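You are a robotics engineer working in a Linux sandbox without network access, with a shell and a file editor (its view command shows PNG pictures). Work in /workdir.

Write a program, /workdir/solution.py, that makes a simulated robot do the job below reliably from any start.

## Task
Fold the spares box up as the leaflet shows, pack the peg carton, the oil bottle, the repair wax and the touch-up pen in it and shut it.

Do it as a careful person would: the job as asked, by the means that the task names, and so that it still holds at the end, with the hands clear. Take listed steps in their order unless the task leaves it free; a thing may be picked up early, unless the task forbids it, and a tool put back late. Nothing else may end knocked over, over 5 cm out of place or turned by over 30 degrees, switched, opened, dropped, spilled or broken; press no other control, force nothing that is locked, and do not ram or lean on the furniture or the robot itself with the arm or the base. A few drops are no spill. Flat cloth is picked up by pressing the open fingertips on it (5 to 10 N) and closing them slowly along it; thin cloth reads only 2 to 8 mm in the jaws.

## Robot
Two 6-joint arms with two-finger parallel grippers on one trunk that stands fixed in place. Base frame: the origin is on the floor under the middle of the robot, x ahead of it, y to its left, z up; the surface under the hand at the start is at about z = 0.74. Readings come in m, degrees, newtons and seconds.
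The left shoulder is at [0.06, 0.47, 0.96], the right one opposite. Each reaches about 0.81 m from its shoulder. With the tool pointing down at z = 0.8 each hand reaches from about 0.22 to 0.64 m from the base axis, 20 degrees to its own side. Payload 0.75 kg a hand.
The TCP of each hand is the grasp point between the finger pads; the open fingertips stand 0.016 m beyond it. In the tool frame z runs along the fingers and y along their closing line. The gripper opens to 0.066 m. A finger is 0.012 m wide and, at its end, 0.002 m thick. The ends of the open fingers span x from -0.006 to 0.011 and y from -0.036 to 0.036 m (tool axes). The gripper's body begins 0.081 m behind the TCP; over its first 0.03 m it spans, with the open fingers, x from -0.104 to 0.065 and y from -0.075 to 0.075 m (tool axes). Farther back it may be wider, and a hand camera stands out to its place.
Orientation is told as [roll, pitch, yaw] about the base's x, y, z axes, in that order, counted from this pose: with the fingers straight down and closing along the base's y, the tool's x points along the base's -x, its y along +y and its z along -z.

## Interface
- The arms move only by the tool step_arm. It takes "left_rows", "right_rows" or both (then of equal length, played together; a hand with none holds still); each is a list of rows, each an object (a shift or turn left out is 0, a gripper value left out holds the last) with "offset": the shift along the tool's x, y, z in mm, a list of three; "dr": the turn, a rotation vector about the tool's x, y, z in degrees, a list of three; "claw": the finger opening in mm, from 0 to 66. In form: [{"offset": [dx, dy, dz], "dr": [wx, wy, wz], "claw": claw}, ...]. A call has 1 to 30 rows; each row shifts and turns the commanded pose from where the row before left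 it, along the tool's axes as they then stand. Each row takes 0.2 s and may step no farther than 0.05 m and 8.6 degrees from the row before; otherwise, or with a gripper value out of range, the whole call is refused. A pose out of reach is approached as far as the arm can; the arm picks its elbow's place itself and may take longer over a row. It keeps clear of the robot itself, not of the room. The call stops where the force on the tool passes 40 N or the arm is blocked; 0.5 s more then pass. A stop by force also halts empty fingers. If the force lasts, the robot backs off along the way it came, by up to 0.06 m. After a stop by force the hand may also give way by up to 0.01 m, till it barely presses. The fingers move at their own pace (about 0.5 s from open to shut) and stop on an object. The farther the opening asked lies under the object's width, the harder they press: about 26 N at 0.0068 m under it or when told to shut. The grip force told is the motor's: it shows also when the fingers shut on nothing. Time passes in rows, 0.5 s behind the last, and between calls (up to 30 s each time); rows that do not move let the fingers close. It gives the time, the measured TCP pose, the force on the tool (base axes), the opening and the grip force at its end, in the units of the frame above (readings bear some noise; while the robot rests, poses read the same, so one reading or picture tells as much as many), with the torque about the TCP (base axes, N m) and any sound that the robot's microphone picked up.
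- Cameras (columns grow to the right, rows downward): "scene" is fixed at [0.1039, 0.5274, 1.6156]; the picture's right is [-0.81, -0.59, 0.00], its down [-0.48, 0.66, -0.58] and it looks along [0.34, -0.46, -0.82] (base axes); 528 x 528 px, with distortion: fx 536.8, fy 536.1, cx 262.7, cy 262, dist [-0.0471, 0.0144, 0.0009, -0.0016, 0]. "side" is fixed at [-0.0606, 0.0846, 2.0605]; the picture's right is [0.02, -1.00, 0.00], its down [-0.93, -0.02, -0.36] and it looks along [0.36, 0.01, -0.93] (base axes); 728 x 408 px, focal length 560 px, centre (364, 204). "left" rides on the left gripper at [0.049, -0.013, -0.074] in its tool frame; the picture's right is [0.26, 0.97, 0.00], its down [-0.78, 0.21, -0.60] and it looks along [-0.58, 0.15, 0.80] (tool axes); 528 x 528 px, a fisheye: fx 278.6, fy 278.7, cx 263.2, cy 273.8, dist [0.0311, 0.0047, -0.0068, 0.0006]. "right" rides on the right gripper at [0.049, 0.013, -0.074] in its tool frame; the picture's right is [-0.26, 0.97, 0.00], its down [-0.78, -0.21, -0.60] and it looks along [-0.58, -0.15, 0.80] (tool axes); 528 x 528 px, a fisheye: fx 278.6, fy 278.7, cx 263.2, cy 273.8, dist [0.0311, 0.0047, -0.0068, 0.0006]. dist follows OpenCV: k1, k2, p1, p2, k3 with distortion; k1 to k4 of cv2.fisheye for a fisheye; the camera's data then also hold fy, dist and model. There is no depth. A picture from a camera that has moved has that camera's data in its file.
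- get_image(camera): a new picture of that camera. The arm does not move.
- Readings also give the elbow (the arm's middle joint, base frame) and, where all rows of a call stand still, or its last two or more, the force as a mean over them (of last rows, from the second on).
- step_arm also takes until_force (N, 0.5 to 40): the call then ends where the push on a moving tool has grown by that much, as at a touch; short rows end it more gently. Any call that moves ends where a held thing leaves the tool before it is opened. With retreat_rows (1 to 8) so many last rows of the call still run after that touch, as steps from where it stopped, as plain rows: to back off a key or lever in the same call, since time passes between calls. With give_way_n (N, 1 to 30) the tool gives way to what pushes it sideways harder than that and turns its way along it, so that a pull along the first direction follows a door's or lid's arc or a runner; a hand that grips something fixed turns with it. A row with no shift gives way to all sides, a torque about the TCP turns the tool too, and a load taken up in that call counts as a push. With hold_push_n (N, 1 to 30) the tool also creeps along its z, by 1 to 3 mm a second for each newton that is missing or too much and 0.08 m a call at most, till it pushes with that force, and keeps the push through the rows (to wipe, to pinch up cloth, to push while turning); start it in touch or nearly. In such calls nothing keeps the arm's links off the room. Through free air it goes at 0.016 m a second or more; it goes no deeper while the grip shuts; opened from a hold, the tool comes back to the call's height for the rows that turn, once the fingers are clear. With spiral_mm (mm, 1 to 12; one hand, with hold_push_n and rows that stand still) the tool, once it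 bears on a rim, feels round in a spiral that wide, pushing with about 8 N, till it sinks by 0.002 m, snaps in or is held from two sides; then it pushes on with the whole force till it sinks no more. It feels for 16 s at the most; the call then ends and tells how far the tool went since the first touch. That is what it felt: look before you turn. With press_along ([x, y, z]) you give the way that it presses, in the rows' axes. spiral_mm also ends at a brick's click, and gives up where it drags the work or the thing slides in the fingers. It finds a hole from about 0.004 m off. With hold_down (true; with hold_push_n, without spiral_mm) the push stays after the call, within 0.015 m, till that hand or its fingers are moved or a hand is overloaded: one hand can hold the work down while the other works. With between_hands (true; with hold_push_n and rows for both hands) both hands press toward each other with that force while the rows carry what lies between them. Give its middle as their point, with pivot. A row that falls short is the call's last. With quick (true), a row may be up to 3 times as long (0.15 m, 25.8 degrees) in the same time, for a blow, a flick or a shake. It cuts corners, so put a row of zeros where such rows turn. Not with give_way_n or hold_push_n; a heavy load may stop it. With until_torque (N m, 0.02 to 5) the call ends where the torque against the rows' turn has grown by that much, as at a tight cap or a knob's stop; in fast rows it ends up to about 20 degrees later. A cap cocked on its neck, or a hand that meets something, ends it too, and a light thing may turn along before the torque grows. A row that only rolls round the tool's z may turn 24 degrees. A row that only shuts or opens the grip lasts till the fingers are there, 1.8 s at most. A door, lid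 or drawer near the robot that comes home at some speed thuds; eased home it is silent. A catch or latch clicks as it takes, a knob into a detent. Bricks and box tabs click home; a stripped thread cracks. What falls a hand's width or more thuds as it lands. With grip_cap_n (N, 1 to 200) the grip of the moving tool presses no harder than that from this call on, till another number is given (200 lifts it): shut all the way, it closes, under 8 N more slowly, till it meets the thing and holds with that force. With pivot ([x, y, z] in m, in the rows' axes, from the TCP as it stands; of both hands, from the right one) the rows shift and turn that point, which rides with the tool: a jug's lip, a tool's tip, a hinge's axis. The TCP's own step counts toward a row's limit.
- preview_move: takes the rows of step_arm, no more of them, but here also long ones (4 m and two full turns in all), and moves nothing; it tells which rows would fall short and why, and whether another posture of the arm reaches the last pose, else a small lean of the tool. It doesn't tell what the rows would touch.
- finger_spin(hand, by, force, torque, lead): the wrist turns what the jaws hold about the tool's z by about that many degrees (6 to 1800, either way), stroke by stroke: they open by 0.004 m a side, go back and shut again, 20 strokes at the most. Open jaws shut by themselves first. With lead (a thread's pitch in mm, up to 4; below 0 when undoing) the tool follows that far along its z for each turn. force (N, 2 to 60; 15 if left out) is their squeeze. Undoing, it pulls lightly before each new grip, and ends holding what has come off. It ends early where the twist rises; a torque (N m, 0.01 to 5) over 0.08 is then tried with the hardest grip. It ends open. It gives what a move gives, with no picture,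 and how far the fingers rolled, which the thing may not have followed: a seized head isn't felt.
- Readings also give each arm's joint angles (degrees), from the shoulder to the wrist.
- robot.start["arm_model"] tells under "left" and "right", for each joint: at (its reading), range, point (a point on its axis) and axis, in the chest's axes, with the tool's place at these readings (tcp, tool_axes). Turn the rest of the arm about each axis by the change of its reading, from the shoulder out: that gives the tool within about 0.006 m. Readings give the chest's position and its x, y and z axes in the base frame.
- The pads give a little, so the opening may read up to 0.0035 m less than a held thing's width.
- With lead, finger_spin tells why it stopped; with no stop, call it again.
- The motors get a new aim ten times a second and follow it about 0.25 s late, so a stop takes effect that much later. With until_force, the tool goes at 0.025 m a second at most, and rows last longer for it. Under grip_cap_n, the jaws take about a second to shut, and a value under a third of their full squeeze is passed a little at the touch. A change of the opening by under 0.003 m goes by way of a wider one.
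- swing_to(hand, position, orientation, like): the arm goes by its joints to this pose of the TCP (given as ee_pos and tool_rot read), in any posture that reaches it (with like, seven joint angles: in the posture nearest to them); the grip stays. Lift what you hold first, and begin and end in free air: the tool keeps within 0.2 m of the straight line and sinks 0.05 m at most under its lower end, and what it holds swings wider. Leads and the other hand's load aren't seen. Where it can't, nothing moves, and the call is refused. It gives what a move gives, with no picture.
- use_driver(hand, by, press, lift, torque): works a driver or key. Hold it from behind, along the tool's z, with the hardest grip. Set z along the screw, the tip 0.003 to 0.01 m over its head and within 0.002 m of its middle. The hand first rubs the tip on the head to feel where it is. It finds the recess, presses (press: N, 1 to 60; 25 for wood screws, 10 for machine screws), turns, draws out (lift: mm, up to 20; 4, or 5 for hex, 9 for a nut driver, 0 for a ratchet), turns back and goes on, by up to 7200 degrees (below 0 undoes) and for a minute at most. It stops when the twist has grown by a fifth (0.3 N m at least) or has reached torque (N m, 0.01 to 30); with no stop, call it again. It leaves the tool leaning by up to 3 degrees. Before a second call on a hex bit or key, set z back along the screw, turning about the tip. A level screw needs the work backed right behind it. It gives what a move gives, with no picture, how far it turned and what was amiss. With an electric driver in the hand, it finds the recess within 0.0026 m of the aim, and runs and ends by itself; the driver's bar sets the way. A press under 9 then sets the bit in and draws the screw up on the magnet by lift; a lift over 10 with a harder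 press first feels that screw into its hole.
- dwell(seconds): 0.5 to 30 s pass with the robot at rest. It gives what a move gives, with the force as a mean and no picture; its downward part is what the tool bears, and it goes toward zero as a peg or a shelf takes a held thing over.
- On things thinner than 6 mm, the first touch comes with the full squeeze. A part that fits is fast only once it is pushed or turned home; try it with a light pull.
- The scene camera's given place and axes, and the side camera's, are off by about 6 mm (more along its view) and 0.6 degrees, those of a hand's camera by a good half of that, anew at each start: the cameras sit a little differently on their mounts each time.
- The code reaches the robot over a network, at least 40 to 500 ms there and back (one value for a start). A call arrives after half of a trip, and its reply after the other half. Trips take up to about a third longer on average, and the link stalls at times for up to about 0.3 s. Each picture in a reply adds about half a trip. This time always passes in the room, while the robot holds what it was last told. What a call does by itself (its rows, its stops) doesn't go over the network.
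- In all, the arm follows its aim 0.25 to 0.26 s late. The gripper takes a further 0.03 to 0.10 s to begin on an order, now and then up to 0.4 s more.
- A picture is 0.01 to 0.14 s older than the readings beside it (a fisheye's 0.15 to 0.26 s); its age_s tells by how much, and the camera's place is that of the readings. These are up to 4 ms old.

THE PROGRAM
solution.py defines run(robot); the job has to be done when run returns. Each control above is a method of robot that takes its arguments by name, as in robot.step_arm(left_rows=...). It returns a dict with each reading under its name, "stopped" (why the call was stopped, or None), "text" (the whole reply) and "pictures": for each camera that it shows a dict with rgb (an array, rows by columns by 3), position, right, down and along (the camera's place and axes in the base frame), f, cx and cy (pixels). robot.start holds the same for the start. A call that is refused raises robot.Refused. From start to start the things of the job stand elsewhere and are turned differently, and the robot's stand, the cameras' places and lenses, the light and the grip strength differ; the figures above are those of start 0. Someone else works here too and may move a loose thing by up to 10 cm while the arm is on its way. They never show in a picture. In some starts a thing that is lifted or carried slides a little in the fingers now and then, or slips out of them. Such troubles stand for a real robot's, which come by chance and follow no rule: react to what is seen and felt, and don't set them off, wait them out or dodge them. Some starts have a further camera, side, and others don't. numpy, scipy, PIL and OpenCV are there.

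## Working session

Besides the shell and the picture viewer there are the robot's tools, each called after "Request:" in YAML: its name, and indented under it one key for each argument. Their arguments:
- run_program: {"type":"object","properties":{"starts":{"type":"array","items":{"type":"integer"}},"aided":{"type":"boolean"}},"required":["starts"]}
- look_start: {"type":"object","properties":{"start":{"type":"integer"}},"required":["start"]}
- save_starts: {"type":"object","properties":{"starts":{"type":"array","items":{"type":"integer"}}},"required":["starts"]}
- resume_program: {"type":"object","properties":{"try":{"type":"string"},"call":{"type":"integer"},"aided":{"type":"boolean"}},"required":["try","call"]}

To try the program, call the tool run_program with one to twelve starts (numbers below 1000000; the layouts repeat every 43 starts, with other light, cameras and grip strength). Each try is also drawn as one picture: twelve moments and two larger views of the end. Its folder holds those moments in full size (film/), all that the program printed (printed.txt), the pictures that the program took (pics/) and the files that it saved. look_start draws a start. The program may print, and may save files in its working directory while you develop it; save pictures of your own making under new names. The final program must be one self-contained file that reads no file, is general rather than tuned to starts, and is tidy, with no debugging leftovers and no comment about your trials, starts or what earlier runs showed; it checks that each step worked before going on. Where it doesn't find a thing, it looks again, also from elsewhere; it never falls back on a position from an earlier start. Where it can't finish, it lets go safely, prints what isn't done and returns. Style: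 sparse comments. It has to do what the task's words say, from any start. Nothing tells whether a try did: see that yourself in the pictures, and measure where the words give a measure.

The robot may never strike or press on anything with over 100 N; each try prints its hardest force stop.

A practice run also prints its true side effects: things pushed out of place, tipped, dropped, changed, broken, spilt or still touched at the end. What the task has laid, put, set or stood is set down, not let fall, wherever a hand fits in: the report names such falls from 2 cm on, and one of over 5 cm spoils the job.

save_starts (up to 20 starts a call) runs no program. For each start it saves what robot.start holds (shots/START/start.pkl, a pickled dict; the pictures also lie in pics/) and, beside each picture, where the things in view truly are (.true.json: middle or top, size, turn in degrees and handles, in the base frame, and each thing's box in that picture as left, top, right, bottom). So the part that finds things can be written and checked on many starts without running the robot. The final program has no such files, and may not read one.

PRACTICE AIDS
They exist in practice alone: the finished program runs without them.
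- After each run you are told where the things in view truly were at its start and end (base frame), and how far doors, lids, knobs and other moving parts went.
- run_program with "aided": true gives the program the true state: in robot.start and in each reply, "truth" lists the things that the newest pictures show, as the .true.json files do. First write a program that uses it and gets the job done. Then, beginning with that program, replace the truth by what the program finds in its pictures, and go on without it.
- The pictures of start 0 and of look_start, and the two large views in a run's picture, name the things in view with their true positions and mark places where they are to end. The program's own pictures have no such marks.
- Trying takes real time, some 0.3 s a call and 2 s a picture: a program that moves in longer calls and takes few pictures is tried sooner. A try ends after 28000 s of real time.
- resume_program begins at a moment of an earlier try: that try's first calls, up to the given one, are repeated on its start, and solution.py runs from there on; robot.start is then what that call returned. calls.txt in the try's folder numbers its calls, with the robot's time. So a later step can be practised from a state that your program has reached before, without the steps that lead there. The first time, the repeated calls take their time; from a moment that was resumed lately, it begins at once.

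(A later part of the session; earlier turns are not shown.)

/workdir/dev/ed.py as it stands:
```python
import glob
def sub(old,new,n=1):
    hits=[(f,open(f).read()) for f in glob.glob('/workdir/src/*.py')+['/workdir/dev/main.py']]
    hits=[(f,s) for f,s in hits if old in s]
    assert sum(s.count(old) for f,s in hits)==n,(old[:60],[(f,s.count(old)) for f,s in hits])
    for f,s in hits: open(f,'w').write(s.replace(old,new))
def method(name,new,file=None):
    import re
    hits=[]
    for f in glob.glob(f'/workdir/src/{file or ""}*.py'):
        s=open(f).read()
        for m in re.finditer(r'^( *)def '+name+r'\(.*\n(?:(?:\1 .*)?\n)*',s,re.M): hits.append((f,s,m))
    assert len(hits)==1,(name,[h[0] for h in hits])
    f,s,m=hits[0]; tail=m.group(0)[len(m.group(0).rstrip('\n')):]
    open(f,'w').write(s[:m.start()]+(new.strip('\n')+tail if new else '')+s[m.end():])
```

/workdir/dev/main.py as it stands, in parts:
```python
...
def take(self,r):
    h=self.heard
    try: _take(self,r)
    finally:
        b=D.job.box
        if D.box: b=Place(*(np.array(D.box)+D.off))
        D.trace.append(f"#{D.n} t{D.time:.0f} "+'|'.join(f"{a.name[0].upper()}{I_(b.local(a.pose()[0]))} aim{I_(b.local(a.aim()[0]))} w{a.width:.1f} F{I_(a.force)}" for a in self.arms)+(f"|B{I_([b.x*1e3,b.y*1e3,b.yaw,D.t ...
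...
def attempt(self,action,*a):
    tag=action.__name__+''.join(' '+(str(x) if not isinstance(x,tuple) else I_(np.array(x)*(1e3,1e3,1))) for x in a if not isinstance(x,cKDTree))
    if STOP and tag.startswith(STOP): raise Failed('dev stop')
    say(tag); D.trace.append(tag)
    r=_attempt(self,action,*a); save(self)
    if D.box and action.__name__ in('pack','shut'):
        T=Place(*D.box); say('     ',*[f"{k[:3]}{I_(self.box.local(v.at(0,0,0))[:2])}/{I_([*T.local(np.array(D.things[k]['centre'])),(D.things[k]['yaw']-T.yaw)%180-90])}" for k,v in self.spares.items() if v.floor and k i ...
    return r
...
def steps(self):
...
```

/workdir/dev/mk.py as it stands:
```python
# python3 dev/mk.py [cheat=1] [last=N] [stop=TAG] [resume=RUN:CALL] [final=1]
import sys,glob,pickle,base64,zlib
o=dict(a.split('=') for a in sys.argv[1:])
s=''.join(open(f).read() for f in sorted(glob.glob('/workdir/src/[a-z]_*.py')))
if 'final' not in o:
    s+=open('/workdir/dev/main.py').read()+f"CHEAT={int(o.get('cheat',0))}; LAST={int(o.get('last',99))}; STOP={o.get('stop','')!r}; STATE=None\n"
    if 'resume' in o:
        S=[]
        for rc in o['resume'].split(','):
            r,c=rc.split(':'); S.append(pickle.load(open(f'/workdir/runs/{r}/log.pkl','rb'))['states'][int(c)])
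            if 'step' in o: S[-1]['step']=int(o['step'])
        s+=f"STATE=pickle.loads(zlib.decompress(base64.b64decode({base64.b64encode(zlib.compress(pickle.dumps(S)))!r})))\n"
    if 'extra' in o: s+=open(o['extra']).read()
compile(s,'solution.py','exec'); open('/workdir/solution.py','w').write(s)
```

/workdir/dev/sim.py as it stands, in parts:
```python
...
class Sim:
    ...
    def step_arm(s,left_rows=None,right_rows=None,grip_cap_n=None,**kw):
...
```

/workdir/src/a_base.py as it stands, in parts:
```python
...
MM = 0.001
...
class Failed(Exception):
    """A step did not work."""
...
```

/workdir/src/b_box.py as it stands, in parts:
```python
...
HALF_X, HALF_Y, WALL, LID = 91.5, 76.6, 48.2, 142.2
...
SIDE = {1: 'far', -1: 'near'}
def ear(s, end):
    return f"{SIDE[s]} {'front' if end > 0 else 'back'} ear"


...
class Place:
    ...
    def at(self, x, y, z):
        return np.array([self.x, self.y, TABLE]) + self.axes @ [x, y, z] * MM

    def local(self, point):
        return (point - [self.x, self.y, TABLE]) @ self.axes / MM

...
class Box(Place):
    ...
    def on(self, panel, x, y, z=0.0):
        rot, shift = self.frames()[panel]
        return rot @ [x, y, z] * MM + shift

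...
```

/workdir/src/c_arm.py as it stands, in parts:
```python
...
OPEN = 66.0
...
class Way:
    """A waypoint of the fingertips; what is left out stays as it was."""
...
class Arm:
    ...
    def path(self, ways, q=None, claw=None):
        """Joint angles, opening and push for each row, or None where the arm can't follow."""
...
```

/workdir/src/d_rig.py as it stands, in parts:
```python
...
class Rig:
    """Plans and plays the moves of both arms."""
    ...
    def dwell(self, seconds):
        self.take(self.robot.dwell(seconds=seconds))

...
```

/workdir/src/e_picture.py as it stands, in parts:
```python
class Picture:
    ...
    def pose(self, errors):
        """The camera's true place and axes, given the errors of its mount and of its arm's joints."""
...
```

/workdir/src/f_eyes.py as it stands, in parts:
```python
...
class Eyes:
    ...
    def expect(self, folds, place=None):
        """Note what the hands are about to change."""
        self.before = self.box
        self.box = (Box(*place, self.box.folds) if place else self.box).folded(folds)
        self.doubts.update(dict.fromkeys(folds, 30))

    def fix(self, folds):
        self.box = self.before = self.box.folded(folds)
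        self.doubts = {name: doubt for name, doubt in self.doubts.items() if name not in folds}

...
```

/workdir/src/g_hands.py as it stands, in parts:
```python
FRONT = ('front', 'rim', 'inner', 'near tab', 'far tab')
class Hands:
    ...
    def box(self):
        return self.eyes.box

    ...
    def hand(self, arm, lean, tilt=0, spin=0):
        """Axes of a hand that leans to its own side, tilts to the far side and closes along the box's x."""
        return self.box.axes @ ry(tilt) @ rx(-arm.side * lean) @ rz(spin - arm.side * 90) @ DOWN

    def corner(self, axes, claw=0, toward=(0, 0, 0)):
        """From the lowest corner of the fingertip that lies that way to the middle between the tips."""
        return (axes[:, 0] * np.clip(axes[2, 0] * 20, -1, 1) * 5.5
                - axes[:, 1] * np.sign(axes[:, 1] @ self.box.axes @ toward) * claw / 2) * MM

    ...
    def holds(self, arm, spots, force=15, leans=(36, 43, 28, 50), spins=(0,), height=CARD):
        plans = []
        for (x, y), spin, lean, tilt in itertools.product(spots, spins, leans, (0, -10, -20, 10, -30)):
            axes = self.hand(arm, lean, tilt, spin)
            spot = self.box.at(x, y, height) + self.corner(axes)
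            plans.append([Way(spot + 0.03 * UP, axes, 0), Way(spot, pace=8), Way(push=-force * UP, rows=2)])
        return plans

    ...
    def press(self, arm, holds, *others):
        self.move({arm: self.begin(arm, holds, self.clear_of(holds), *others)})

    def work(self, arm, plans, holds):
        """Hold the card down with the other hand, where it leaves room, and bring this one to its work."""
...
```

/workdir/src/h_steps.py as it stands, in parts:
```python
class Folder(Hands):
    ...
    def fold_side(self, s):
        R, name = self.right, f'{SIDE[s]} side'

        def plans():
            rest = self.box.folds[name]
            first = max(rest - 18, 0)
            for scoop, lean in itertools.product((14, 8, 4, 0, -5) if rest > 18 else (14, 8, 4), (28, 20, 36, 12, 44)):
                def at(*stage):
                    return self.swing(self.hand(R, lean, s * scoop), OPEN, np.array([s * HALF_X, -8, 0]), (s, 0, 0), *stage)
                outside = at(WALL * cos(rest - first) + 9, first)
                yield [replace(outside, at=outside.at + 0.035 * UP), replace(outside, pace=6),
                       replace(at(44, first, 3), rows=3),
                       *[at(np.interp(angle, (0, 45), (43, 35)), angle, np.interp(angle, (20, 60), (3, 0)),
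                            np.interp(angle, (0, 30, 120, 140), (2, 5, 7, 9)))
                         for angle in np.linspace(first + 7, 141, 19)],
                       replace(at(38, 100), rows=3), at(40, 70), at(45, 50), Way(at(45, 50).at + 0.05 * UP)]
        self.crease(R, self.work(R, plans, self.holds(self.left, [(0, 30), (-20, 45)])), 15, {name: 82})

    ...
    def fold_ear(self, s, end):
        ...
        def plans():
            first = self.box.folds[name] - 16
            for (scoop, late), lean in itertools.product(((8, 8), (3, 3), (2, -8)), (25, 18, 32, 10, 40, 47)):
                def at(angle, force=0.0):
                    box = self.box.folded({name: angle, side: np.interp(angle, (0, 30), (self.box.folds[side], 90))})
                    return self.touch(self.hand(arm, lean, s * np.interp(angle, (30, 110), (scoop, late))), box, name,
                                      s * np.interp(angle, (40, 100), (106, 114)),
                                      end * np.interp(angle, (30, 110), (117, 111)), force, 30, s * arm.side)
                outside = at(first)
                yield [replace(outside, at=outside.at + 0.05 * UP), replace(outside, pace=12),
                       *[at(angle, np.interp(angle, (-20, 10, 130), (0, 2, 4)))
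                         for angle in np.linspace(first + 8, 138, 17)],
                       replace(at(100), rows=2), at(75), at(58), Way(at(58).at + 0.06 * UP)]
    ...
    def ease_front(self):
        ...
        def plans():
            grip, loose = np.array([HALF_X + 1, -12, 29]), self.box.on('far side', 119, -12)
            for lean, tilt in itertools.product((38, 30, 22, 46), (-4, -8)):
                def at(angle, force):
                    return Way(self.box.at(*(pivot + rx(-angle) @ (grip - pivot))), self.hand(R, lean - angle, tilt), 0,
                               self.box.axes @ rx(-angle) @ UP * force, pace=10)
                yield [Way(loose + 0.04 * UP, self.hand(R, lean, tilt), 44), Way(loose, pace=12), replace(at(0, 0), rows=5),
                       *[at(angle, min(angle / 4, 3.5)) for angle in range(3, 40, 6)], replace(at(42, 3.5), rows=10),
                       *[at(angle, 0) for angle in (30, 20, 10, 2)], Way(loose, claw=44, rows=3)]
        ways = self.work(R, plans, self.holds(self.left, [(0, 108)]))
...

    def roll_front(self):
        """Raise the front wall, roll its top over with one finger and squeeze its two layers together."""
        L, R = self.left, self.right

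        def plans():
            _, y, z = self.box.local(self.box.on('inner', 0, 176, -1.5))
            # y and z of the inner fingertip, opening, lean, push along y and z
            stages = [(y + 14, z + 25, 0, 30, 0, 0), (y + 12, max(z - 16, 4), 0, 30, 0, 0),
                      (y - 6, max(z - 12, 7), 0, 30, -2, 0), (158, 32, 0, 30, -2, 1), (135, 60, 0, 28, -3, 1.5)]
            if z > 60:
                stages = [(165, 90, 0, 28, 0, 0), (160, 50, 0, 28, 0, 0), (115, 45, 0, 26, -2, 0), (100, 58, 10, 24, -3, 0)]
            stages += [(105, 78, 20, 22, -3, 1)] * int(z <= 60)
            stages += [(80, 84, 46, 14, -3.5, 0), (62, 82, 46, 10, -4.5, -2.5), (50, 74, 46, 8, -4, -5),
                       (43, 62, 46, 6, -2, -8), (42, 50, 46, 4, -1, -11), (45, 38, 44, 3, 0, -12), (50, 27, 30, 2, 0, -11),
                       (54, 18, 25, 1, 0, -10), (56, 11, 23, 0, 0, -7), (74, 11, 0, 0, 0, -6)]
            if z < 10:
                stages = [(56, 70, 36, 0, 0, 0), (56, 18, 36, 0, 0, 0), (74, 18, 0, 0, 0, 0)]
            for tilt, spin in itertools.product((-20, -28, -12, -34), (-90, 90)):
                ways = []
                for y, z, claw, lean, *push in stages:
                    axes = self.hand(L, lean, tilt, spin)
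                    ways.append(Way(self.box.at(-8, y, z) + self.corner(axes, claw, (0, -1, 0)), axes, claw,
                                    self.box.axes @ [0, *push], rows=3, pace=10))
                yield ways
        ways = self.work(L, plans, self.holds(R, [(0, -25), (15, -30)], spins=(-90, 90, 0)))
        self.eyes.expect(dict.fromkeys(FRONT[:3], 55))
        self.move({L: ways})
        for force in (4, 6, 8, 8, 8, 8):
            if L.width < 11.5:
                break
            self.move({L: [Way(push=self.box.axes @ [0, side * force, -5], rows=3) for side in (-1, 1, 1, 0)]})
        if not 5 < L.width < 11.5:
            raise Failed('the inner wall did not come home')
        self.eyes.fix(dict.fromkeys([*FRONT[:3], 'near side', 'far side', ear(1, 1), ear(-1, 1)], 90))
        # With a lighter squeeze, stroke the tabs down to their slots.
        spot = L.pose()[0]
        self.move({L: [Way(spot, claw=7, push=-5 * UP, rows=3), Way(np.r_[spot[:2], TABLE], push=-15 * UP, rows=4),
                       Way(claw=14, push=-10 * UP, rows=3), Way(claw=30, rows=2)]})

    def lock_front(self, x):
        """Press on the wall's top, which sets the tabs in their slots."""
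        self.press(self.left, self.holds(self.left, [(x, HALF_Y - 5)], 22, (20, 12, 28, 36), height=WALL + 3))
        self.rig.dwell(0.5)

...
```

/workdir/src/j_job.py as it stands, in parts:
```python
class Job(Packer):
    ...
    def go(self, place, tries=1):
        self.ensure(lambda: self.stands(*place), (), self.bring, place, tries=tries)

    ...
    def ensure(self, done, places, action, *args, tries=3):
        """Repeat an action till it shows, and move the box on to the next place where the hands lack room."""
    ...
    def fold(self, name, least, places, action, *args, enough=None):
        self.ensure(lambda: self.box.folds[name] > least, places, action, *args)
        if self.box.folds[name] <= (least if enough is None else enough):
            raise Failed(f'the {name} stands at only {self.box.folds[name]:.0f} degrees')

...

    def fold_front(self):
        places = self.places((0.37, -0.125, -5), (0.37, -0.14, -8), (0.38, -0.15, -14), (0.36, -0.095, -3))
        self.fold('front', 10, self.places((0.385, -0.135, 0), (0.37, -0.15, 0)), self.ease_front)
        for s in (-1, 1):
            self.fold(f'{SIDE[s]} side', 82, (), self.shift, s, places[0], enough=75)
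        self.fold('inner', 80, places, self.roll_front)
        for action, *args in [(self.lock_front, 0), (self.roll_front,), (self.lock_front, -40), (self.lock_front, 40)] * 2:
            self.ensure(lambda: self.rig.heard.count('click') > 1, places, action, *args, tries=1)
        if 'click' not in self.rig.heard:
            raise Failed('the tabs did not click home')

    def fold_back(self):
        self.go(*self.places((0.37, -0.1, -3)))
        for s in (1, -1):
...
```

Request:
resume_program:
  try: "050_start0"
  call: 277
  aided: true

```text
start 0: the program ran to its end; ended at 657 s after 53 calls; force stops 0; side effects: none; picture: runs/051_start0/film.png
truly, at the start (base frame, m): spares box middle [0.433, 0.044, 0.741], turned 166.0 degrees; peg carton middle [0.334, 0.289, 0.753], turned -97.0 degrees; spares box inside top [0.433, 0.042, 0.743], turned 166.0 degrees; oil bottle middle [0.425, 0.281, 0.753], turned -155.0 degrees; repair wax middle [0.241, 0.292, 0.751], turned -103.0 degrees; touch-up pen middle [0.543, 0.294, 0.748], turned 3.0 degrees; screw-in leg middle [0.35, 0.462, 0.789], turned -90.0 degrees; screw-in leg middle [0.35, 0.375, 0.789], turned -90.0 degrees; spares box right back ear middle [0.297, -0.025, 0.741], turned to 0.0 degrees (shut 90.0, open 0.0); spares box right side middle [0.321, 0.072, 0.741], turned to 0.0 degrees (shut 90.0, open 0.0); screw-in leg middle [0.26, 0.462, 0.789], turned -90.0 degrees; screw-in leg middle [0.26, 0.375, 0.789], turned -90.0 degrees; spares box right lid wing middle [0.283, -0.124, 0.741], turned to 0.0 degrees (shut 90.0, open 0.0); spares box back wall middle [0.409, -0.054, 0.741], turned to -0.0 degrees (shut 90.0, open 0.0); orange locking pin middle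 [0.44, 0.465, 0.759], turned -90.0 degrees; orange locking pin middle [0.44, 0.415, 0.759], turned -90.0 degrees
truly, at the end (base frame, m): spares box middle [0.387, -0.132, 0.741], turned 179.0 degrees; peg carton middle [0.334, 0.289, 0.753], turned -97.0 degrees; spares box inside top [0.387, -0.134, 0.743], turned 179.0 degrees; oil bottle middle [0.425, 0.281, 0.753], turned -155.0 degrees; repair wax middle [0.241, 0.292, 0.751], turned -103.0 degrees; touch-up pen middle [0.543, 0.294, 0.748], turned 3.0 degrees; spares box wall top middle [0.388, -0.059, 0.79], turned to 80.1 degrees (shut 90.0, open 0.0); spares box right front ear middle [0.325, -0.058, 0.766], turned to 89.6 degrees (shut 90.0, open 0.0); spares box right back ear middle [0.32, -0.208, 0.766], turned to 82.0 degrees (shut 90.0, open 0.0); spares box front wall middle [0.388, -0.055, 0.766], turned to 89.5 degrees (shut 90.0, open 0.0); spares box inner wall middle [0.388, -0.063, 0.767], turned to 98.9 degrees (shut 90.0, open 0.0); spares box right lid wing middle [0.279, -0.33, 0.742], turned to 1.1 degrees (shut 90.0, open 0.0); spares box lid middle [0.384, -0.328, 0.742], turned to -0.0 degrees (shut 90.0, open 0.0); spares box back wall middle [0.385, -0.233, 0.742], turned to 0.0 degrees (shut 90.0, open 0.0); spares box left front ear middle [0.45, -0.06, 0.766], turned to 89.6 degrees (shut 90.0, open 0.0); spares box left back ear middle [0.451, -0.213, 0.766], turned to 76.9 degrees (shut 90.0, open 0.0)
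truly, parts that move: spares box right back ear turns from 90 (shut) to 0 (open) degrees: 0 at the start, -19 to 143.3 on the way, 82 at the end; spares box right side turns from 90 (shut) to 0 (open) degrees: 0 at the start, 0 to 142.7 on the way, 88.8 at the end; spares box right lid wing turns from 90 (shut) to 0 (open) degrees: 0 at the start, 0 to 1.4 on the way, 1.1 at the end; spares box back wall turns from 90 (shut) to 0 (open) degrees: -0 at the start, -1.2 to 8.3 on the way, 0 at the end; spares box lid flap turns from 90 (shut) to 0 (open) degrees: 0 at the start, 0 to 0.2 on the way, 0.1 at the end; spares box lid turns from 90 (shut) to 0 (open) degrees: 0 at the start, -0.1 to 0 on the way, -0 at the end; spares box left lid wing turns from 90 (shut) to 0 (open) degrees: 0 at the start, 0 to 1.4 on the way, 1.1 at the end; spares box left back ear turns from 90 (shut) to 0 (open) degrees: 0 at the start, -24.6 to 133.8 on the way, 76.9 at the end
The box is folded, packed and shut.
```

```bash
cd /workdir; cut -c1-200 runs/051_start0/trace.txt; cat runs/051_start0/dev.txt
```

```text
roll_front
#279 t568 L-9,152,122 aim-11,151,125 w65.9 F0,0,-1|R-14,-148,127 aim-14,-151,125 w65.5 F-1,0,1|B386,-133,1,0 nbe82 ns85 fbe77 nfe88 front9 ffe73 fs87
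#281 t574 L-9,152,122 aim-11,151,125 w65.9 F0,0,0|R3,-21,34 aim5,-23,34 w0.0 F-1,-1,1|B386,-133,1,0 
#282 t577 L-9,151,122 aim-11,150,125 w65.9 F0,1,0|R4,-22,4 aim5,-24,4 w0.0 F2,0,10|B386,-132,1,0 
#285 t584 L-4,193,43 aim-4,191,46 w0.0 F-1,0,0|R4,-21,4 aim5,-23,4 w0.0 F3,3,10|B386,-133,1,0 
#286 t588 L-5,142,66 aim-12,140,63 w0.0 F2,3,1|R4,-21,4 aim3,-20,4 w0.0 F0,-1,14|B389,-136,-1,0 inner10 rim11 front41 ffe76 fs81
#287 t590 L-5,118,79 aim-9,119,78 w19.9 F1,1,1|R4,-21,4 aim3,-20,4 w0.0 F1,-1,12|B389,-136,-1,0 front66 ffe83 fs78
#289 t592 L-6,104,83 aim-8,107,82 w45.6 F1,0,1|R4,-21,4 aim3,-20,4 w0.0 F1,-1,12|B389,-136,-1,0 inner7 rim8 front84 ffe88
#291 t595 L-7,87,79 aim-8,90,82 w44.9 F1,2,3|R4,-21,4 aim3,-20,4 w0.0 F1,-1,12|B389,-136,-1,0 nfe106 inner12 rim14 front92 ffe95
#293 t597 L-7,81,68 aim-8,78,74 w44.9 F-1,6,6|R4,-21,4 aim3,-20,4 w0.0 F1,-1,12|B389,-136,-1,0 nfe115 inner14 rim35 ffe99
#295 t600 L-7,74,58 aim-8,71,63 w44.5 F-2,7,10|R4,-21,4 aim3,-20,4 w0.0 F1,-1,11|B389,-136,-1,0 nfe118 inner20 rim58 ffe105 fs82
#297 t602 L-7,72,55 aim-8,70,52 w44.1 F-4,9,19|R4,-21,3 aim3,-20,4 w0.0 F2,0,12|B389,-136,-1,0 nfe112 inner32
#299 t605 L-6,71,53 aim-9,73,40 w43.3 F-5,10,22|R4,-21,3 aim3,-19,4 w0.0 F2,-2,12|B389,-137,-1,0 nfe109 rim60 fs85
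#301 t607 L-5,67,43 aim-9,71,30 w30.8 F-4,6,22|R4,-21,3 aim3,-19,4 w0.0 F2,0,12|B389,-137,-1,0 ns92 nfe97 inner46 rim76 front85 ffe89 fs90
#303 t609 L-13,68,12 aim-8,70,21 w26.5 F1,-2,6|R4,-21,4 aim4,-21,4 w0.0 F3,2,10|B388,-135,-1,0 ns90 nfe90 inner65 rim94 front89
#305 t612 L-13,66,10 aim-8,70,14 w24.6 F0,-1,8|R3,-22,4 aim4,-22,4 w0.0 F2,1,10|B388,-134,-1,0 
#307 t614 L-13,73,11 aim-9,77,14 w8.6 F0,-4,7|R3,-22,4 aim4,-22,4 w0.0 F1,0,12|B388,-134,-1,0 inner109 rim71
#310 t617 L-13,73,9 aim-13,73,11 w9.0 F-1,-2,12|R3,-22,4 aim4,-22,4 w0.0 F0,0,12|B388,-134,-1,0 click, clickinner100 rim80
#311 t620 L-13,73,9 aim-13,73,11 w9.0 F-1,0,11|R5,-18,78 aim3,-22,75 w0.0 F-1,0,-1|B388,-134,-1,0 
#313 t624 L-13,73,9 aim-13,73,11 w9.0 F0,0,10|R54,84,83 aim55,83,84 w0.0 F1,0,0|B388,-134,-1,0 
#314 t627 L-13,73,9 aim-13,73,11 w9.0 F0,-1,8|R53,85,51 aim55,83,54 w0.0 F0,2,23|B388,-134,-1,0 
#316 t629 L-13,73,9 aim-13,73,11 w8.6 F1,-2,9|R53,85,51 aim55,83,54 w0.0 F1,2,22|B388,-134,-1,0 
#317 t632 L-13,73,9 aim-13,73,11 w30.4 F1,0,0|R53,85,51 aim55,83,54 w0.0 F0,2,22|B388,-134,-1,0 
#319 t634 L-11,77,64 aim-13,73,75 w30.4 F1,-5,-1|R52,87,74 aim53,85,75 w0.0 F2,0,1|B388,-134,-1,0 
#321 t638 L-11,77,64 aim-13,73,75 w30.4 F0,-2,-1|R-7,-145,124 aim-7,-147,125 w65.9 F0,0,0|B388,-134,-1,0 
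#323 t643 L-14,155,120 aim-18,152,125 w65.9 F3,-3,0|R-7,-144,124 aim-7,-147,125 w65.9 F-1,0,0|B388,-134,-1,0 
#328 t654 L-50,161,213 aim-52,160,215 w65.9 F0,-1,0|R-7,-144,124 aim-7,-147,125 w65.9 F-1,0,0|B388,-134,-1,0 
#330 t657 L-50,161,213 aim-52,160,215 w65.9 F1,0,0|R-50,-161,215 aim-50,-160,215 w65.9 F0,0,-1|B388,-134,-1,0 
== fold_front cpu1
roll_front
    #326 t643 p18 B388,-134,-1 d-0.8,0.1,0.3 a0.60 front89/90 rim61/80 inner92/99 fs90/90? ffe83/90 ns89/89?
  PRINT The box is folded, packed and shut.
END t657 cpu10 nbe82 ns89 nw1 back0 flap0 lid-0 fw1 fbe77 nfe90 inner99 rim80 front90 ffe90 fs90
```

```bash
cd /workdir/dev; cat > /tmp/e1.py <<'EOF'
from ed import sub, method
method('roll_front','''
    def roll_front(self):
        """Raise the front wall, roll its top over with one finger and squeeze its two layers together."""
        L, R = self.left, self.right

        def plans():
            _, y, z = self.box.local(self.box.on('inner', 0, 176, -1.5))
            # y and z of the inner fingertip, opening, lean, push along y and z
            fresh = [(y + 14, z + 25, 0, 30, 0, 0), (y + 12, max(z - 16, 4), 0, 30, 0, 0),
                     (y - 6, max(z - 12, 6), 0, 30, -2, 0), (158, 32, 0, 30, -2, 1), (135, 60, 0, 28, -3, 1.5),
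                     (105, 78, 20, 22, -3, 1), (80, 84, 46, 14, -3.5, 0), (62, 82, 46, 10, -4.5, -2.5),
                     (50, 74, 46, 8, -4, -5), (43, 62, 46, 6, -2, -8), (42, 50, 46, 4, -1, -11)]
            creased = [(85, 100, 50, 30, 0, 0), (85, 58, 50, 30, 0, 0), (60, 60, 46, 30, -2, 0),
                       (40, 58, 46, 30, -3, -2), (42, 48, 46, 18, -1, -8)]
            stages = creased if self.box.folds['rim'] + self.box.folds['inner'] > 60 else fresh
            stages += [(45, 38, 44, 3, 0, -12), (50, 27, 30, 2, 0, -11), (54, 18, 25, 1, 0, -10), (56, 10, 23, 0, 0, -7),
                       (73.5, 11, 0, 0, 0, 0)]
            for tilt, spin in itertools.product((-20, -28, -12, -34), (-90, 90)):
                ways = []
                for y, z, claw, lean, *push in stages:
                    axes = self.hand(L, lean, tilt, spin)
                    ways.append(Way(self.box.at(-8, y, z) + self.corner(axes, claw, (0, -1, 0)), axes, claw,
                                    self.box.axes @ [0, *push], rows=3, pace=10))
                yield ways
        *ways, squeeze = self.work(L, plans, self.holds(R, [(0, -25), (15, -30)], spins=(-90, 90, 0)))
        self.eyes.expect(dict.fromkeys(FRONT[:3], 85))
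        self.move({L: ways})
        for rise, rock in ((3, 3), (5, -4), (2, 6), (7, -6), (4, 8), (4, -8)):
            spot = np.r_[squeeze.at[:2], L.pose()[0][2] + rise * MM]
            # Under a lighter squeeze the fingers stroke the tabs down into their slots.
            self.move({L: [Way(spot, claw=0, rows=5),
                           *[Way(claw=6, push=self.box.axes @ [0, y, z], rows=3) for y, z in ((0, -11), (rock, -14), (0, -14))]]})
            if self.locked():
                self.eyes.fix(dict.fromkeys([*FRONT[:3], 'near side', 'far side', ear(1, 1), ear(-1, 1)], 90))
                break
            self.move({L: ways[-1:]})
        self.move({L: [Way(claw=30, rows=2)] if self.locked() else [Way(spot + 0.01 * self.box.axes[:, 1], claw=OPEN, rows=3)]})

    def locked(self):
        return 'click' in self.rig.heard
''')
method('lock_front','''
    def press_front(self):
        """Press on the wall's top, which sets the tabs all the way down in their slots."""
        self.press(self.left, self.holds(self.left, [(0, HALF_Y - 5)], 22, (20, 12, 28, 36), height=WALL + 3))
        self.rig.dwell(0.5)
''')
method('fold_front','''
    def fold_front(self):
        places = self.places((0.37, -0.125, -5), (0.37, -0.14, -8), (0.38, -0.15, -14), (0.36, -0.095, -3))
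        self.fold('front', 6, self.places((0.385, -0.135, 0), (0.37, -0.15, 0)), self.ease_front, enough=4)
        self.go(places[0])
        for s in (-1, 1):
            self.fold(f'{SIDE[s]} side', 83, (), self.shift, s, places[0], enough=75)
        self.ensure(self.locked, places, self.roll_front)
        if self.box.folds['front'] > 80:
            self.attempt(self.press_front)
        if not self.locked():
            raise Failed('the tabs did not click home')
''')
sub("""15, {name: 82})""","""15,
                    {name: 82, ear(s, 1): -6, ear(s, -1): -6})""")
sub("np.linspace(first + 8, 138, 17)]","np.linspace(first + 8, 143 + 5 * s, 17)]")
sub("Way(loose, claw=44, rows=3)]","Way(claw=44, rows=3)]")
EOF
python3 - < /tmp/e1.py
cat > /tmp/x1.py <<'EOF'

def fold_front(self):
    mv=self.move
    def move(plan):
        w=plan.get(self.left)
        if w and len(w)==4 and w[0].claw==0 and w[1].claw==6: return
        mv(plan)
    self.move=move
    self.attempt(self.roll_front)
    self.move=mv
    self.attempt(self.roll_front)
    self.attempt(self.press_front)
Job.fold_front = fold_front
EOF
cd ..; python3 dev/mk.py resume=050_start0:277,050_start4:378,050_start8:308 last=4 extra=/tmp/x1.py
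```

```text
(no output)
```

Request:
resume_program:
  try: "050_start0"
  call: 277
  aided: true

```text
start 0: the program ran to its end; ended at 715 s after 64 calls; force stops 1, the hardest at 40 N; side effects: none; picture: runs/052_start0/film.png
truly, at the start (base frame, m): spares box middle [0.433, 0.044, 0.741], turned 166.0 degrees; peg carton middle [0.334, 0.289, 0.753], turned -97.0 degrees; spares box inside top [0.433, 0.042, 0.743], turned 166.0 degrees; oil bottle middle [0.425, 0.281, 0.753], turned -155.0 degrees; repair wax middle [0.241, 0.292, 0.751], turned -103.0 degrees; touch-up pen middle [0.543, 0.294, 0.748], turned 3.0 degrees; screw-in leg middle [0.35, 0.462, 0.789], turned -90.0 degrees; screw-in leg middle [0.35, 0.375, 0.789], turned -90.0 degrees; spares box right back ear middle [0.297, -0.025, 0.741], turned to 0.0 degrees (shut 90.0, open 0.0); spares box right side middle [0.321, 0.072, 0.741], turned to 0.0 degrees (shut 90.0, open 0.0); screw-in leg middle [0.26, 0.462, 0.789], turned -90.0 degrees; screw-in leg middle [0.26, 0.375, 0.789], turned -90.0 degrees; spares box right lid wing middle [0.283, -0.124, 0.741], turned to 0.0 degrees (shut 90.0, open 0.0); spares box back wall middle [0.409, -0.054, 0.741], turned to -0.0 degrees (shut 90.0, open 0.0); orange locking pin middle [0.44, 0.465, 0.759], turned -90.0 degrees; orange locking pin middle [0.44, 0.415, 0.759], turned -90.0 degrees
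truly, at the end (base frame, m): spares box middle [0.385, -0.123, 0.741], turned 180.0 degrees; peg carton middle [0.334, 0.289, 0.753], turned -97.0 degrees; spares box inside top [0.385, -0.125, 0.743], turned 180.0 degrees; oil bottle middle [0.425, 0.281, 0.753], turned -155.0 degrees; repair wax middle [0.241, 0.292, 0.751], turned -103.0 degrees; touch-up pen middle [0.543, 0.294, 0.748], turned 3.0 degrees; spares box inner wall middle [0.385, -0.035, 0.794], turned to 75.7 degrees (shut 90.0, open 0.0); spares box wall top middle [0.385, -0.014, 0.781], turned to 32.1 degrees (shut 90.0, open 0.0); spares box right back ear middle [0.318, -0.2, 0.767], turned to 81.7 degrees (shut 90.0, open 0.0); spares box right front ear middle [0.321, -0.048, 0.768], turned to 87.8 degrees (shut 90.0, open 0.0); spares box front wall middle [0.385, -0.03, 0.76], turned to 48.2 degrees (shut 90.0, open 0.0); spares box right lid wing middle [0.278, -0.322, 0.742], turned to 1.1 degrees (shut 90.0, open 0.0); spares box lid middle [0.384, -0.319, 0.741], turned to -0.0 degrees (shut 90.0, open 0.0); spares box back wall middle [0.384, -0.224, 0.741], turned to 0.0 degrees (shut 90.0, open 0.0); spares box left back ear middle [0.451, -0.203, 0.767], turned to 76.6 degrees (shut 90.0, open 0.0); spares box left front ear middle [0.45, -0.047, 0.768], turned to 83.4 degrees (shut 90.0, open 0.0)
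truly, parts that move: spares box right back ear turns from 90 (shut) to 0 (open) degrees: 0 at the start, 0 to 82.1 on the way, 81.7 at the end; spares box right side turns from 90 (shut) to 0 (open) degrees: 0 at the start, 0 to 90.8 on the way, 85.5 at the end; spares box right lid wing turns from 90 (shut) to 0 (open) degrees: 0 at the start, 0 to 1.2 on the way, 1.1 at the end; spares box back wall turns from 90 (shut) to 0 (open) degrees: -0 at the start, -1 to 0.6 on the way, 0 at the end; spares box inner wall turns from 90 (shut) to 0 (open) degrees: 0.1 at the start, 0.1 to 125.6 on the way, 75.7 at the end; spares box wall top turns from 90 (shut) to 0 (open) degrees: 1.3 at the start, 1.3 to 59.6 on the way, 32.1 at the end; spares box front wall turns from 90 (shut) to 0 (open) degrees: 9.4 at the start, 9.4 to 91.5 on the way, 48.2 at the end; spares box right front ear turns from 90 (shut) to 0 (open) degrees: 87.5 at the start, 87.5 to 106.7 on the way, 87.8 at the end
roll_front: stopped in row 2 (left hand): the force on the tool passed its limit at 40 N (the readings are from after the stop); the commanded pose is now the measured one
The box is folded, packed and shut.
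```

```bash
cd /workdir; sed 's/|R[^|]*|/|/' runs/052_start0/trace.txt | cut -c1-200 ; cat runs/052_start0/dev.txt
```

```text
roll_front
#279 t568 L-10,153,121 aim-11,151,125 w65.9 F-1,1,-2|B386,-133,1,0 nbe82 ns85 fbe77 nfe88 front9 ffe73 fs87
#281 t574 L-10,152,121 aim-11,151,125 w65.9 F-1,0,0|B386,-133,1,0 
#282 t576 L-9,152,122 aim-11,151,125 w65.9 F0,0,0|B386,-133,1,0 
#285 t584 L-3,192,43 aim-5,191,46 w0.0 F0,0,0|B386,-133,1,0 
#286 t590 L-6,74,57 aim-9,70,59 w44.5 F-4,9,13|B389,-136,-1,0 nfe107 inner67 rim23 front92 ffe95 fs79
#287 t594 L-16,69,5 aim-9,70,13 w23.0 F-2,1,6|B388,-134,-1,0 ns87 nfe90 inner124 rim39 ffe90 fs87
#288 t596 L-16,69,5 aim-9,70,13 w23.4 F-1,1,6|B388,-134,-1,0 
#289 t598 L-16,69,5 aim-9,70,13 w23.4 F-2,0,6|B388,-134,-1,0 
#290 t600 L-16,69,5 aim-9,70,13 w23.4 F-1,0,6|B388,-134,-1,0 
#291 t602 L-16,69,5 aim-9,70,13 w23.4 F-1,-1,6|B388,-134,-1,0 
#292 t604 L-16,69,5 aim-9,70,13 w23.4 F-1,0,6|B388,-134,-1,0 
#293 t605 L-16,69,5 aim-9,70,13 w23.4 F-2,-1,7|B388,-134,-1,0 
#294 t607 L-12,84,6 aim-9,87,9 w65.9 F0,-2,2|B388,-135,-1,0 ns86 inner79 rim21 front44 ffe82
#295 t610 L-12,85,67 aim-12,83,75 w65.9 F1,0,-1|B388,-134,-1,0 inner73 fs85
#297 t615 L-11,85,67 aim-12,83,75 w65.9 F1,-2,0|B388,-134,-1,0 
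#299 t620 L-16,154,120 aim-19,152,125 w65.9 F0,0,-1|B388,-134,-1,0 
roll_front
#304 t632 L-10,152,120 aim-12,150,125 w65.9 F1,-2,0|B388,-134,-1,0 
#306 t640 L-10,152,120 aim-12,150,125 w65.9 F2,-2,1|B388,-134,-1,0 
#307 t642 L-10,151,121 aim-12,150,125 w65.9 F1,-2,0|B388,-134,-1,0 
#310 t648 L2,109,85 aim0,107,90 w49.9 F0,1,-1|B388,-134,-1,0 
#311 t655 L-11,65,4 aim-4,66,12 w24.2 F-6,9,7|B388,-133,-1,0 ns89 inner126 rim31 front90 ffe90 fs89
#312 t659 L-10,71,4 aim-4,72,7 w11.7 F-4,6,19|B388,-133,-1,0 rim49
#313 t661 L-7,68,4 aim-4,67,12 w21.8 F-2,0,11|B388,-134,-1,0 inner122 rim40
#314 t665 L-7,73,5 aim-5,73,9 w9.0 F-1,1,15|B389,-134,-1,0 inner121 rim58
#315 t667 L-4,70,5 aim-5,67,12 w21.8 F-1,0,11|B389,-134,-1,0 rim47
#316 t671 L-4,74,5 aim-5,74,7 w8.6 F1,-2,15|B389,-135,-1,0 rim60
#317 t672 L-3,76,5 aim-3,76,5 w23.0 F1,1,1|B389,-135,-1,0 rim54
#318 t675 L-4,64,70 aim-1,64,75 w23.8 F0,-2,-1|B387,-123,-1,11 inner116 rim45
#320 t677 L-5,63,71 aim-2,63,75 w23.8 F0,-2,0|B388,-122,-1,11 
#322 t683 L-6,144,126 aim-7,142,125 w65.9 F-2,1,-1|B386,-126,0,0 inner76 rim31 front51 ffe84
press_front
#327 t693 L-2,66,83 aim0,67,83 w0.0 F-2,2,-1|B386,-126,0,0 ns86 fs86
#328 t696 L-2,66,53 aim0,67,53 w0.0 F1,-4,22|B386,-126,0,1 ns91 inner89 rim35 front49 ffe88 fs91
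#329 t697 L-2,66,53 aim0,67,53 w0.0 F1,-2,21|B386,-126,0,1 
#330 t699 L-3,64,77 aim-2,65,75 w0.0 F1,0,0|B386,-125,0,0 ns86 nfe88 inner76 rim32 ffe83 fs86
#332 t702 L-3,64,77 aim-2,65,75 w0.0 F-1,2,-1|B386,-125,0,0 
#334 t704 L-10,150,125 aim-9,149,125 w65.9 F0,0,0|B386,-125,0,0 
#339 t712 L-54,162,218 aim-50,161,215 w65.9 F-1,1,0|B386,-125,0,0 
#341 t715 L-54,162,218 aim-50,161,215 w65.9 F-2,1,0|B386,-125,0,0 
== fold_front cpu1
roll_front
    #302 t620 p4 B388,-134,0 d-0.4,0.0,0.5 a0.61 front44/45 rim8/21 inner86/73 ffe81/82 nfe90/88
roll_front
  STOP 317 stopped in row 2 (left hand): the force on the tool passed its limit at 40 N (the readings are from after the stop); the commanded pose is now the measured one
  PRINT roll_front: stopped in row 2 (left hand): the force on the tool passed its limit at 40 N (the readings are from after the stop); the commanded pose is now the measured one
    #325 t683 p8 B386,-126,0 d-0.2,0.4,-0.3 a0.62 front51/51 rim23/31 inner83/76 fs87/89? ffe89/84 ns86/89? nfe93/88
press_front
    #337 t704 p11 B386,-125,0 d-0.7,0.4,-0.2 a0.61 front48/48 fs87/86? ns86/86?
  PRINT The box is folded, packed and shut.
END t715 cpu27 nbe82 ns86 nw1 back0 flap0 lid-0 fw1 fbe77 nfe88 inner76 rim32 front48 ffe83 fs86
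```

```bash
cd /workdir/dev; cat > /tmp/e1.py <<'EOF'
from ed import sub, method
sub("""(105, 78, 20, 22, -3, 1), (80, 84, 46, 14, -3.5, 0), (62, 82, 46, 10, -4.5, -2.5),
                     (50, 74, 46, 8, -4, -5), (43, 62, 46, 6, -2, -8), (42, 50, 46, 4, -1, -11)]""",
"""(105, 68, 10, 28, -3, 1), (80, 68, 20, 28, -5, 0), (68, 67, 30, 26, -9, -3),
                     (58, 64, 40, 18, -7, -7), (48, 58, 46, 10, -3, -10), (44, 48, 46, 5, -1, -12)]""")
EOF
python3 - < /tmp/e1.py
cat > /tmp/x1.py <<'EOF'

def move(self, plan, **options):
        paths = {arm: arm.path(ways) for arm, ways in plan.items()}
        if any(steps is None for steps in paths.values()):
            raise Failed('a pose is out of reach')
        count = max(map(len, paths.values())) + 2
        cuts=list(range(0,count,30))+[count]
        if len(plan.get(self.left,[]))>12: cuts=[0,26,33,count]
        for first,last in zip(cuts,cuts[1:]):
            rows = {f'{arm.name}_rows': arm.rows((steps + steps[-1:] * count)[first:last]) for arm, steps in paths.items()}
            self.take(self.robot.step_arm(**rows, **options))
Rig.move=move
def fold_front(self):
    self.attempt(self.roll_front)
Job.fold_front = fold_front
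Job.withdraw=lambda s:0
EOF
cd ..; python3 dev/mk.py resume=050_start0:277 last=4 extra=/tmp/x1.py
```

```text
(no output)
```

Request:
resume_program:
  try: "050_start0"
  call: 277
  aided: true

```text
start 0: the program ran to its end; ended at 644 s after 35 calls; force stops 1, the hardest at 40 N; side effects: none; picture: runs/053_start0/film.png
truly, at the start (base frame, m): spares box middle [0.433, 0.044, 0.741], turned 166.0 degrees; peg carton middle [0.334, 0.289, 0.753], turned -97.0 degrees; spares box inside top [0.433, 0.042, 0.743], turned 166.0 degrees; oil bottle middle [0.425, 0.281, 0.753], turned -155.0 degrees; repair wax middle [0.241, 0.292, 0.751], turned -103.0 degrees; touch-up pen middle [0.543, 0.294, 0.748], turned 3.0 degrees; screw-in leg middle [0.35, 0.462, 0.789], turned -90.0 degrees; screw-in leg middle [0.35, 0.375, 0.789], turned -90.0 degrees; spares box right back ear middle [0.297, -0.025, 0.741], turned to 0.0 degrees (shut 90.0, open 0.0); spares box right side middle [0.321, 0.072, 0.741], turned to 0.0 degrees (shut 90.0, open 0.0); screw-in leg middle [0.26, 0.462, 0.789], turned -90.0 degrees; screw-in leg middle [0.26, 0.375, 0.789], turned -90.0 degrees; spares box right lid wing middle [0.283, -0.124, 0.741], turned to 0.0 degrees (shut 90.0, open 0.0); spares box back wall middle [0.409, -0.054, 0.741], turned to -0.0 degrees (shut 90.0, open 0.0); orange locking pin middle [0.44, 0.465, 0.759], turned -90.0 degrees; orange locking pin middle [0.44, 0.415, 0.759], turned -90.0 degrees
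truly, at the end (base frame, m): spares box middle [0.39, -0.201, 0.742], turned -179.0 degrees; peg carton middle [0.334, 0.289, 0.753], turned -97.0 degrees; spares box inside top [0.39, -0.203, 0.743], turned -179.0 degrees; oil bottle middle [0.425, 0.281, 0.753], turned -155.0 degrees; repair wax middle [0.241, 0.292, 0.751], turned -103.0 degrees; touch-up pen middle [0.543, 0.294, 0.748], turned 3.0 degrees; spares box right back ear middle [0.318, -0.28, 0.773], turned to 81.9 degrees (shut 90.0, open 0.0); spares box left back ear middle [0.467, -0.279, 0.773], turned to 76.7 degrees (shut 90.0, open 0.0); spares box inner wall middle [0.388, -0.099, 0.813], turned to 1.5 degrees (shut 90.0, open 0.0); spares box back wall middle [0.393, -0.302, 0.742], turned to 0.0 degrees (shut 90.0, open 0.0); spares box wall top middle [0.388, -0.099, 0.786], turned to 31.5 degrees (shut 90.0, open 0.0); spares box right side middle [0.291, -0.203, 0.764], turned to 71.1 degrees (shut 90.0, open 0.0); spares box front wall middle [0.388, -0.112, 0.762], turned to 57.8 degrees (shut 90.0, open 0.0); spares box lid middle [0.395, -0.397, 0.741], turned to -0.1 degrees (shut 90.0, open 0.0); spares box left side middle [0.49, -0.199, 0.764], turned to 71.0 degrees (shut 90.0, open 0.0); spares box right front ear middle [0.317, -0.129, 0.774], turned to 88.4 degrees (shut 90.0, open 0.0)
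truly, parts that move: spares box right back ear turns from 90 (shut) to 0 (open) degrees: 0 at the start, 0 to 82.1 on the way, 81.9 at the end; spares box right side turns from 90 (shut) to 0 (open) degrees: 0 at the start, 0 to 85.4 on the way, 71.1 at the end; spares box right lid wing turns from 90 (shut) to 0 (open) degrees: 0 at the start, 0 to 1.2 on the way, 1.2 at the end; spares box back wall turns from 90 (shut) to 0 (open) degrees: -0 at the start, -0 to 0.2 on the way, 0 at the end; spares box inner wall turns from 90 (shut) to 0 (open) degrees: 0.1 at the start, 0.1 to 9.6 on the way, 1.5 at the end; spares box wall top turns from 90 (shut) to 0 (open) degrees: 1.3 at the start, 1.3 to 61.6 on the way, 31.5 at the end; spares box front wall turns from 90 (shut) to 0 (open) degrees: 9.4 at the start, 9.4 to 103.3 on the way, 57.8 at the end; spares box right front ear turns from 90 (shut) to 0 (open) degrees: 87.5 at the start, 87.5 to 149.2 on the way, 88.4 at the end
roll_front: stopped in row 6 (left hand): the force on the tool passed its limit at 40 N (the readings are from after the stop); the commanded pose is now the measured one
Stopped: the box is not to be seen. Not done: fold front
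```

```bash
cd /workdir; sed 's/|R[^|]*|/|/' runs/053_start0/trace.txt | cut -c1-200 | tail -n +5; cat runs/053_start0/dev.txt
```

```text
#283 t582 L-10,151,122 aim-12,151,125 w65.9 F0,0,-1|B387,-132,1,0 
#286 t588 L-5,193,44 aim-5,190,46 w0.0 F1,-1,0|B387,-132,1,0 
#287 t594 L-9,78,62 aim-6,82,62 w39.0 F0,6,7|B389,-135,-1,0 ns76 nfe146 inner10 rim23 front100 ffe131 fs72
#288 t597 L-12,70,54 aim-9,72,46 w42.9 F-6,9,22|B390,-136,-1,0 ns72 inner7 rim59 front103 ffe149
#289 t599 L-12,61,55 aim-12,61,56 w26.9 F-1,0,4|B390,-136,-1,0 nfe149 inner6 rim62
#290 t602 L-8,130,75 aim-10,129,75 w50.7 F0,3,0|B391,-203,1,0 nfe88 inner2 rim33 front66 ffe85
#292 t610 L-8,130,76 aim-10,129,75 w50.7 F-1,0,0|B391,-203,1,0 
#293 t611 L-8,129,76 aim-10,129,75 w50.7 F1,-1,0|B391,-203,1,0 
#295 t617 L-13,224,124 aim-14,223,125 w65.9 F-1,1,-1|B391,-203,1,0 rim32 front58
#300 t628 L-13,224,125 aim-14,223,125 w65.9 F0,0,0|B391,-203,1,0 
#302 t630 L-13,224,126 aim-14,223,125 w65.9 F-1,0,-1|B391,-203,1,0 
#307 t640 L-13,223,126 aim-14,223,125 w65.9 F0,0,0|B391,-203,1,0 
#309 t643 L-13,223,126 aim-14,223,125 w65.9 F-1,0,-1|B391,-203,1,0 
== fold_front cpu1
roll_front
  STOP 289 stopped in row 6 (left hand): the force on the tool passed its limit at 40 N (the readings are from after the stop); the commanded pose is now the measured one
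  PRINT roll_front: stopped in row 6 (left hand): the force on the tool passed its limit at 40 N (the readings are from after the stop); the commanded pose is now the measured one
    #298 t617 p4 B387,-131,1 d-4.7,72.7,0.3 a0.07 LOOKFAIL front85/58 rim85/32 inner85/2 fs88/71 ffe73/85? ns86/71
    #305 t630 p7 B387,-131,1 d-4.7,72.7,0.3 a0.07 LOOKFAIL front85/58 rim85/32 inner85/2
    #312 t643 p10 B387,-131,1 d-4.7,72.7,0.3 a0.07 LOOKFAIL front85/58 rim85/32 inner85/2
  PRINT Stopped: the box is not to be seen. Not done: fold front
END t643 cpu23 nbe82 ns71 nw1 back0 flap0 lid-0 fw1 fbe77 nfe88 inner2 rim32 front58 ffe85 fs71
```

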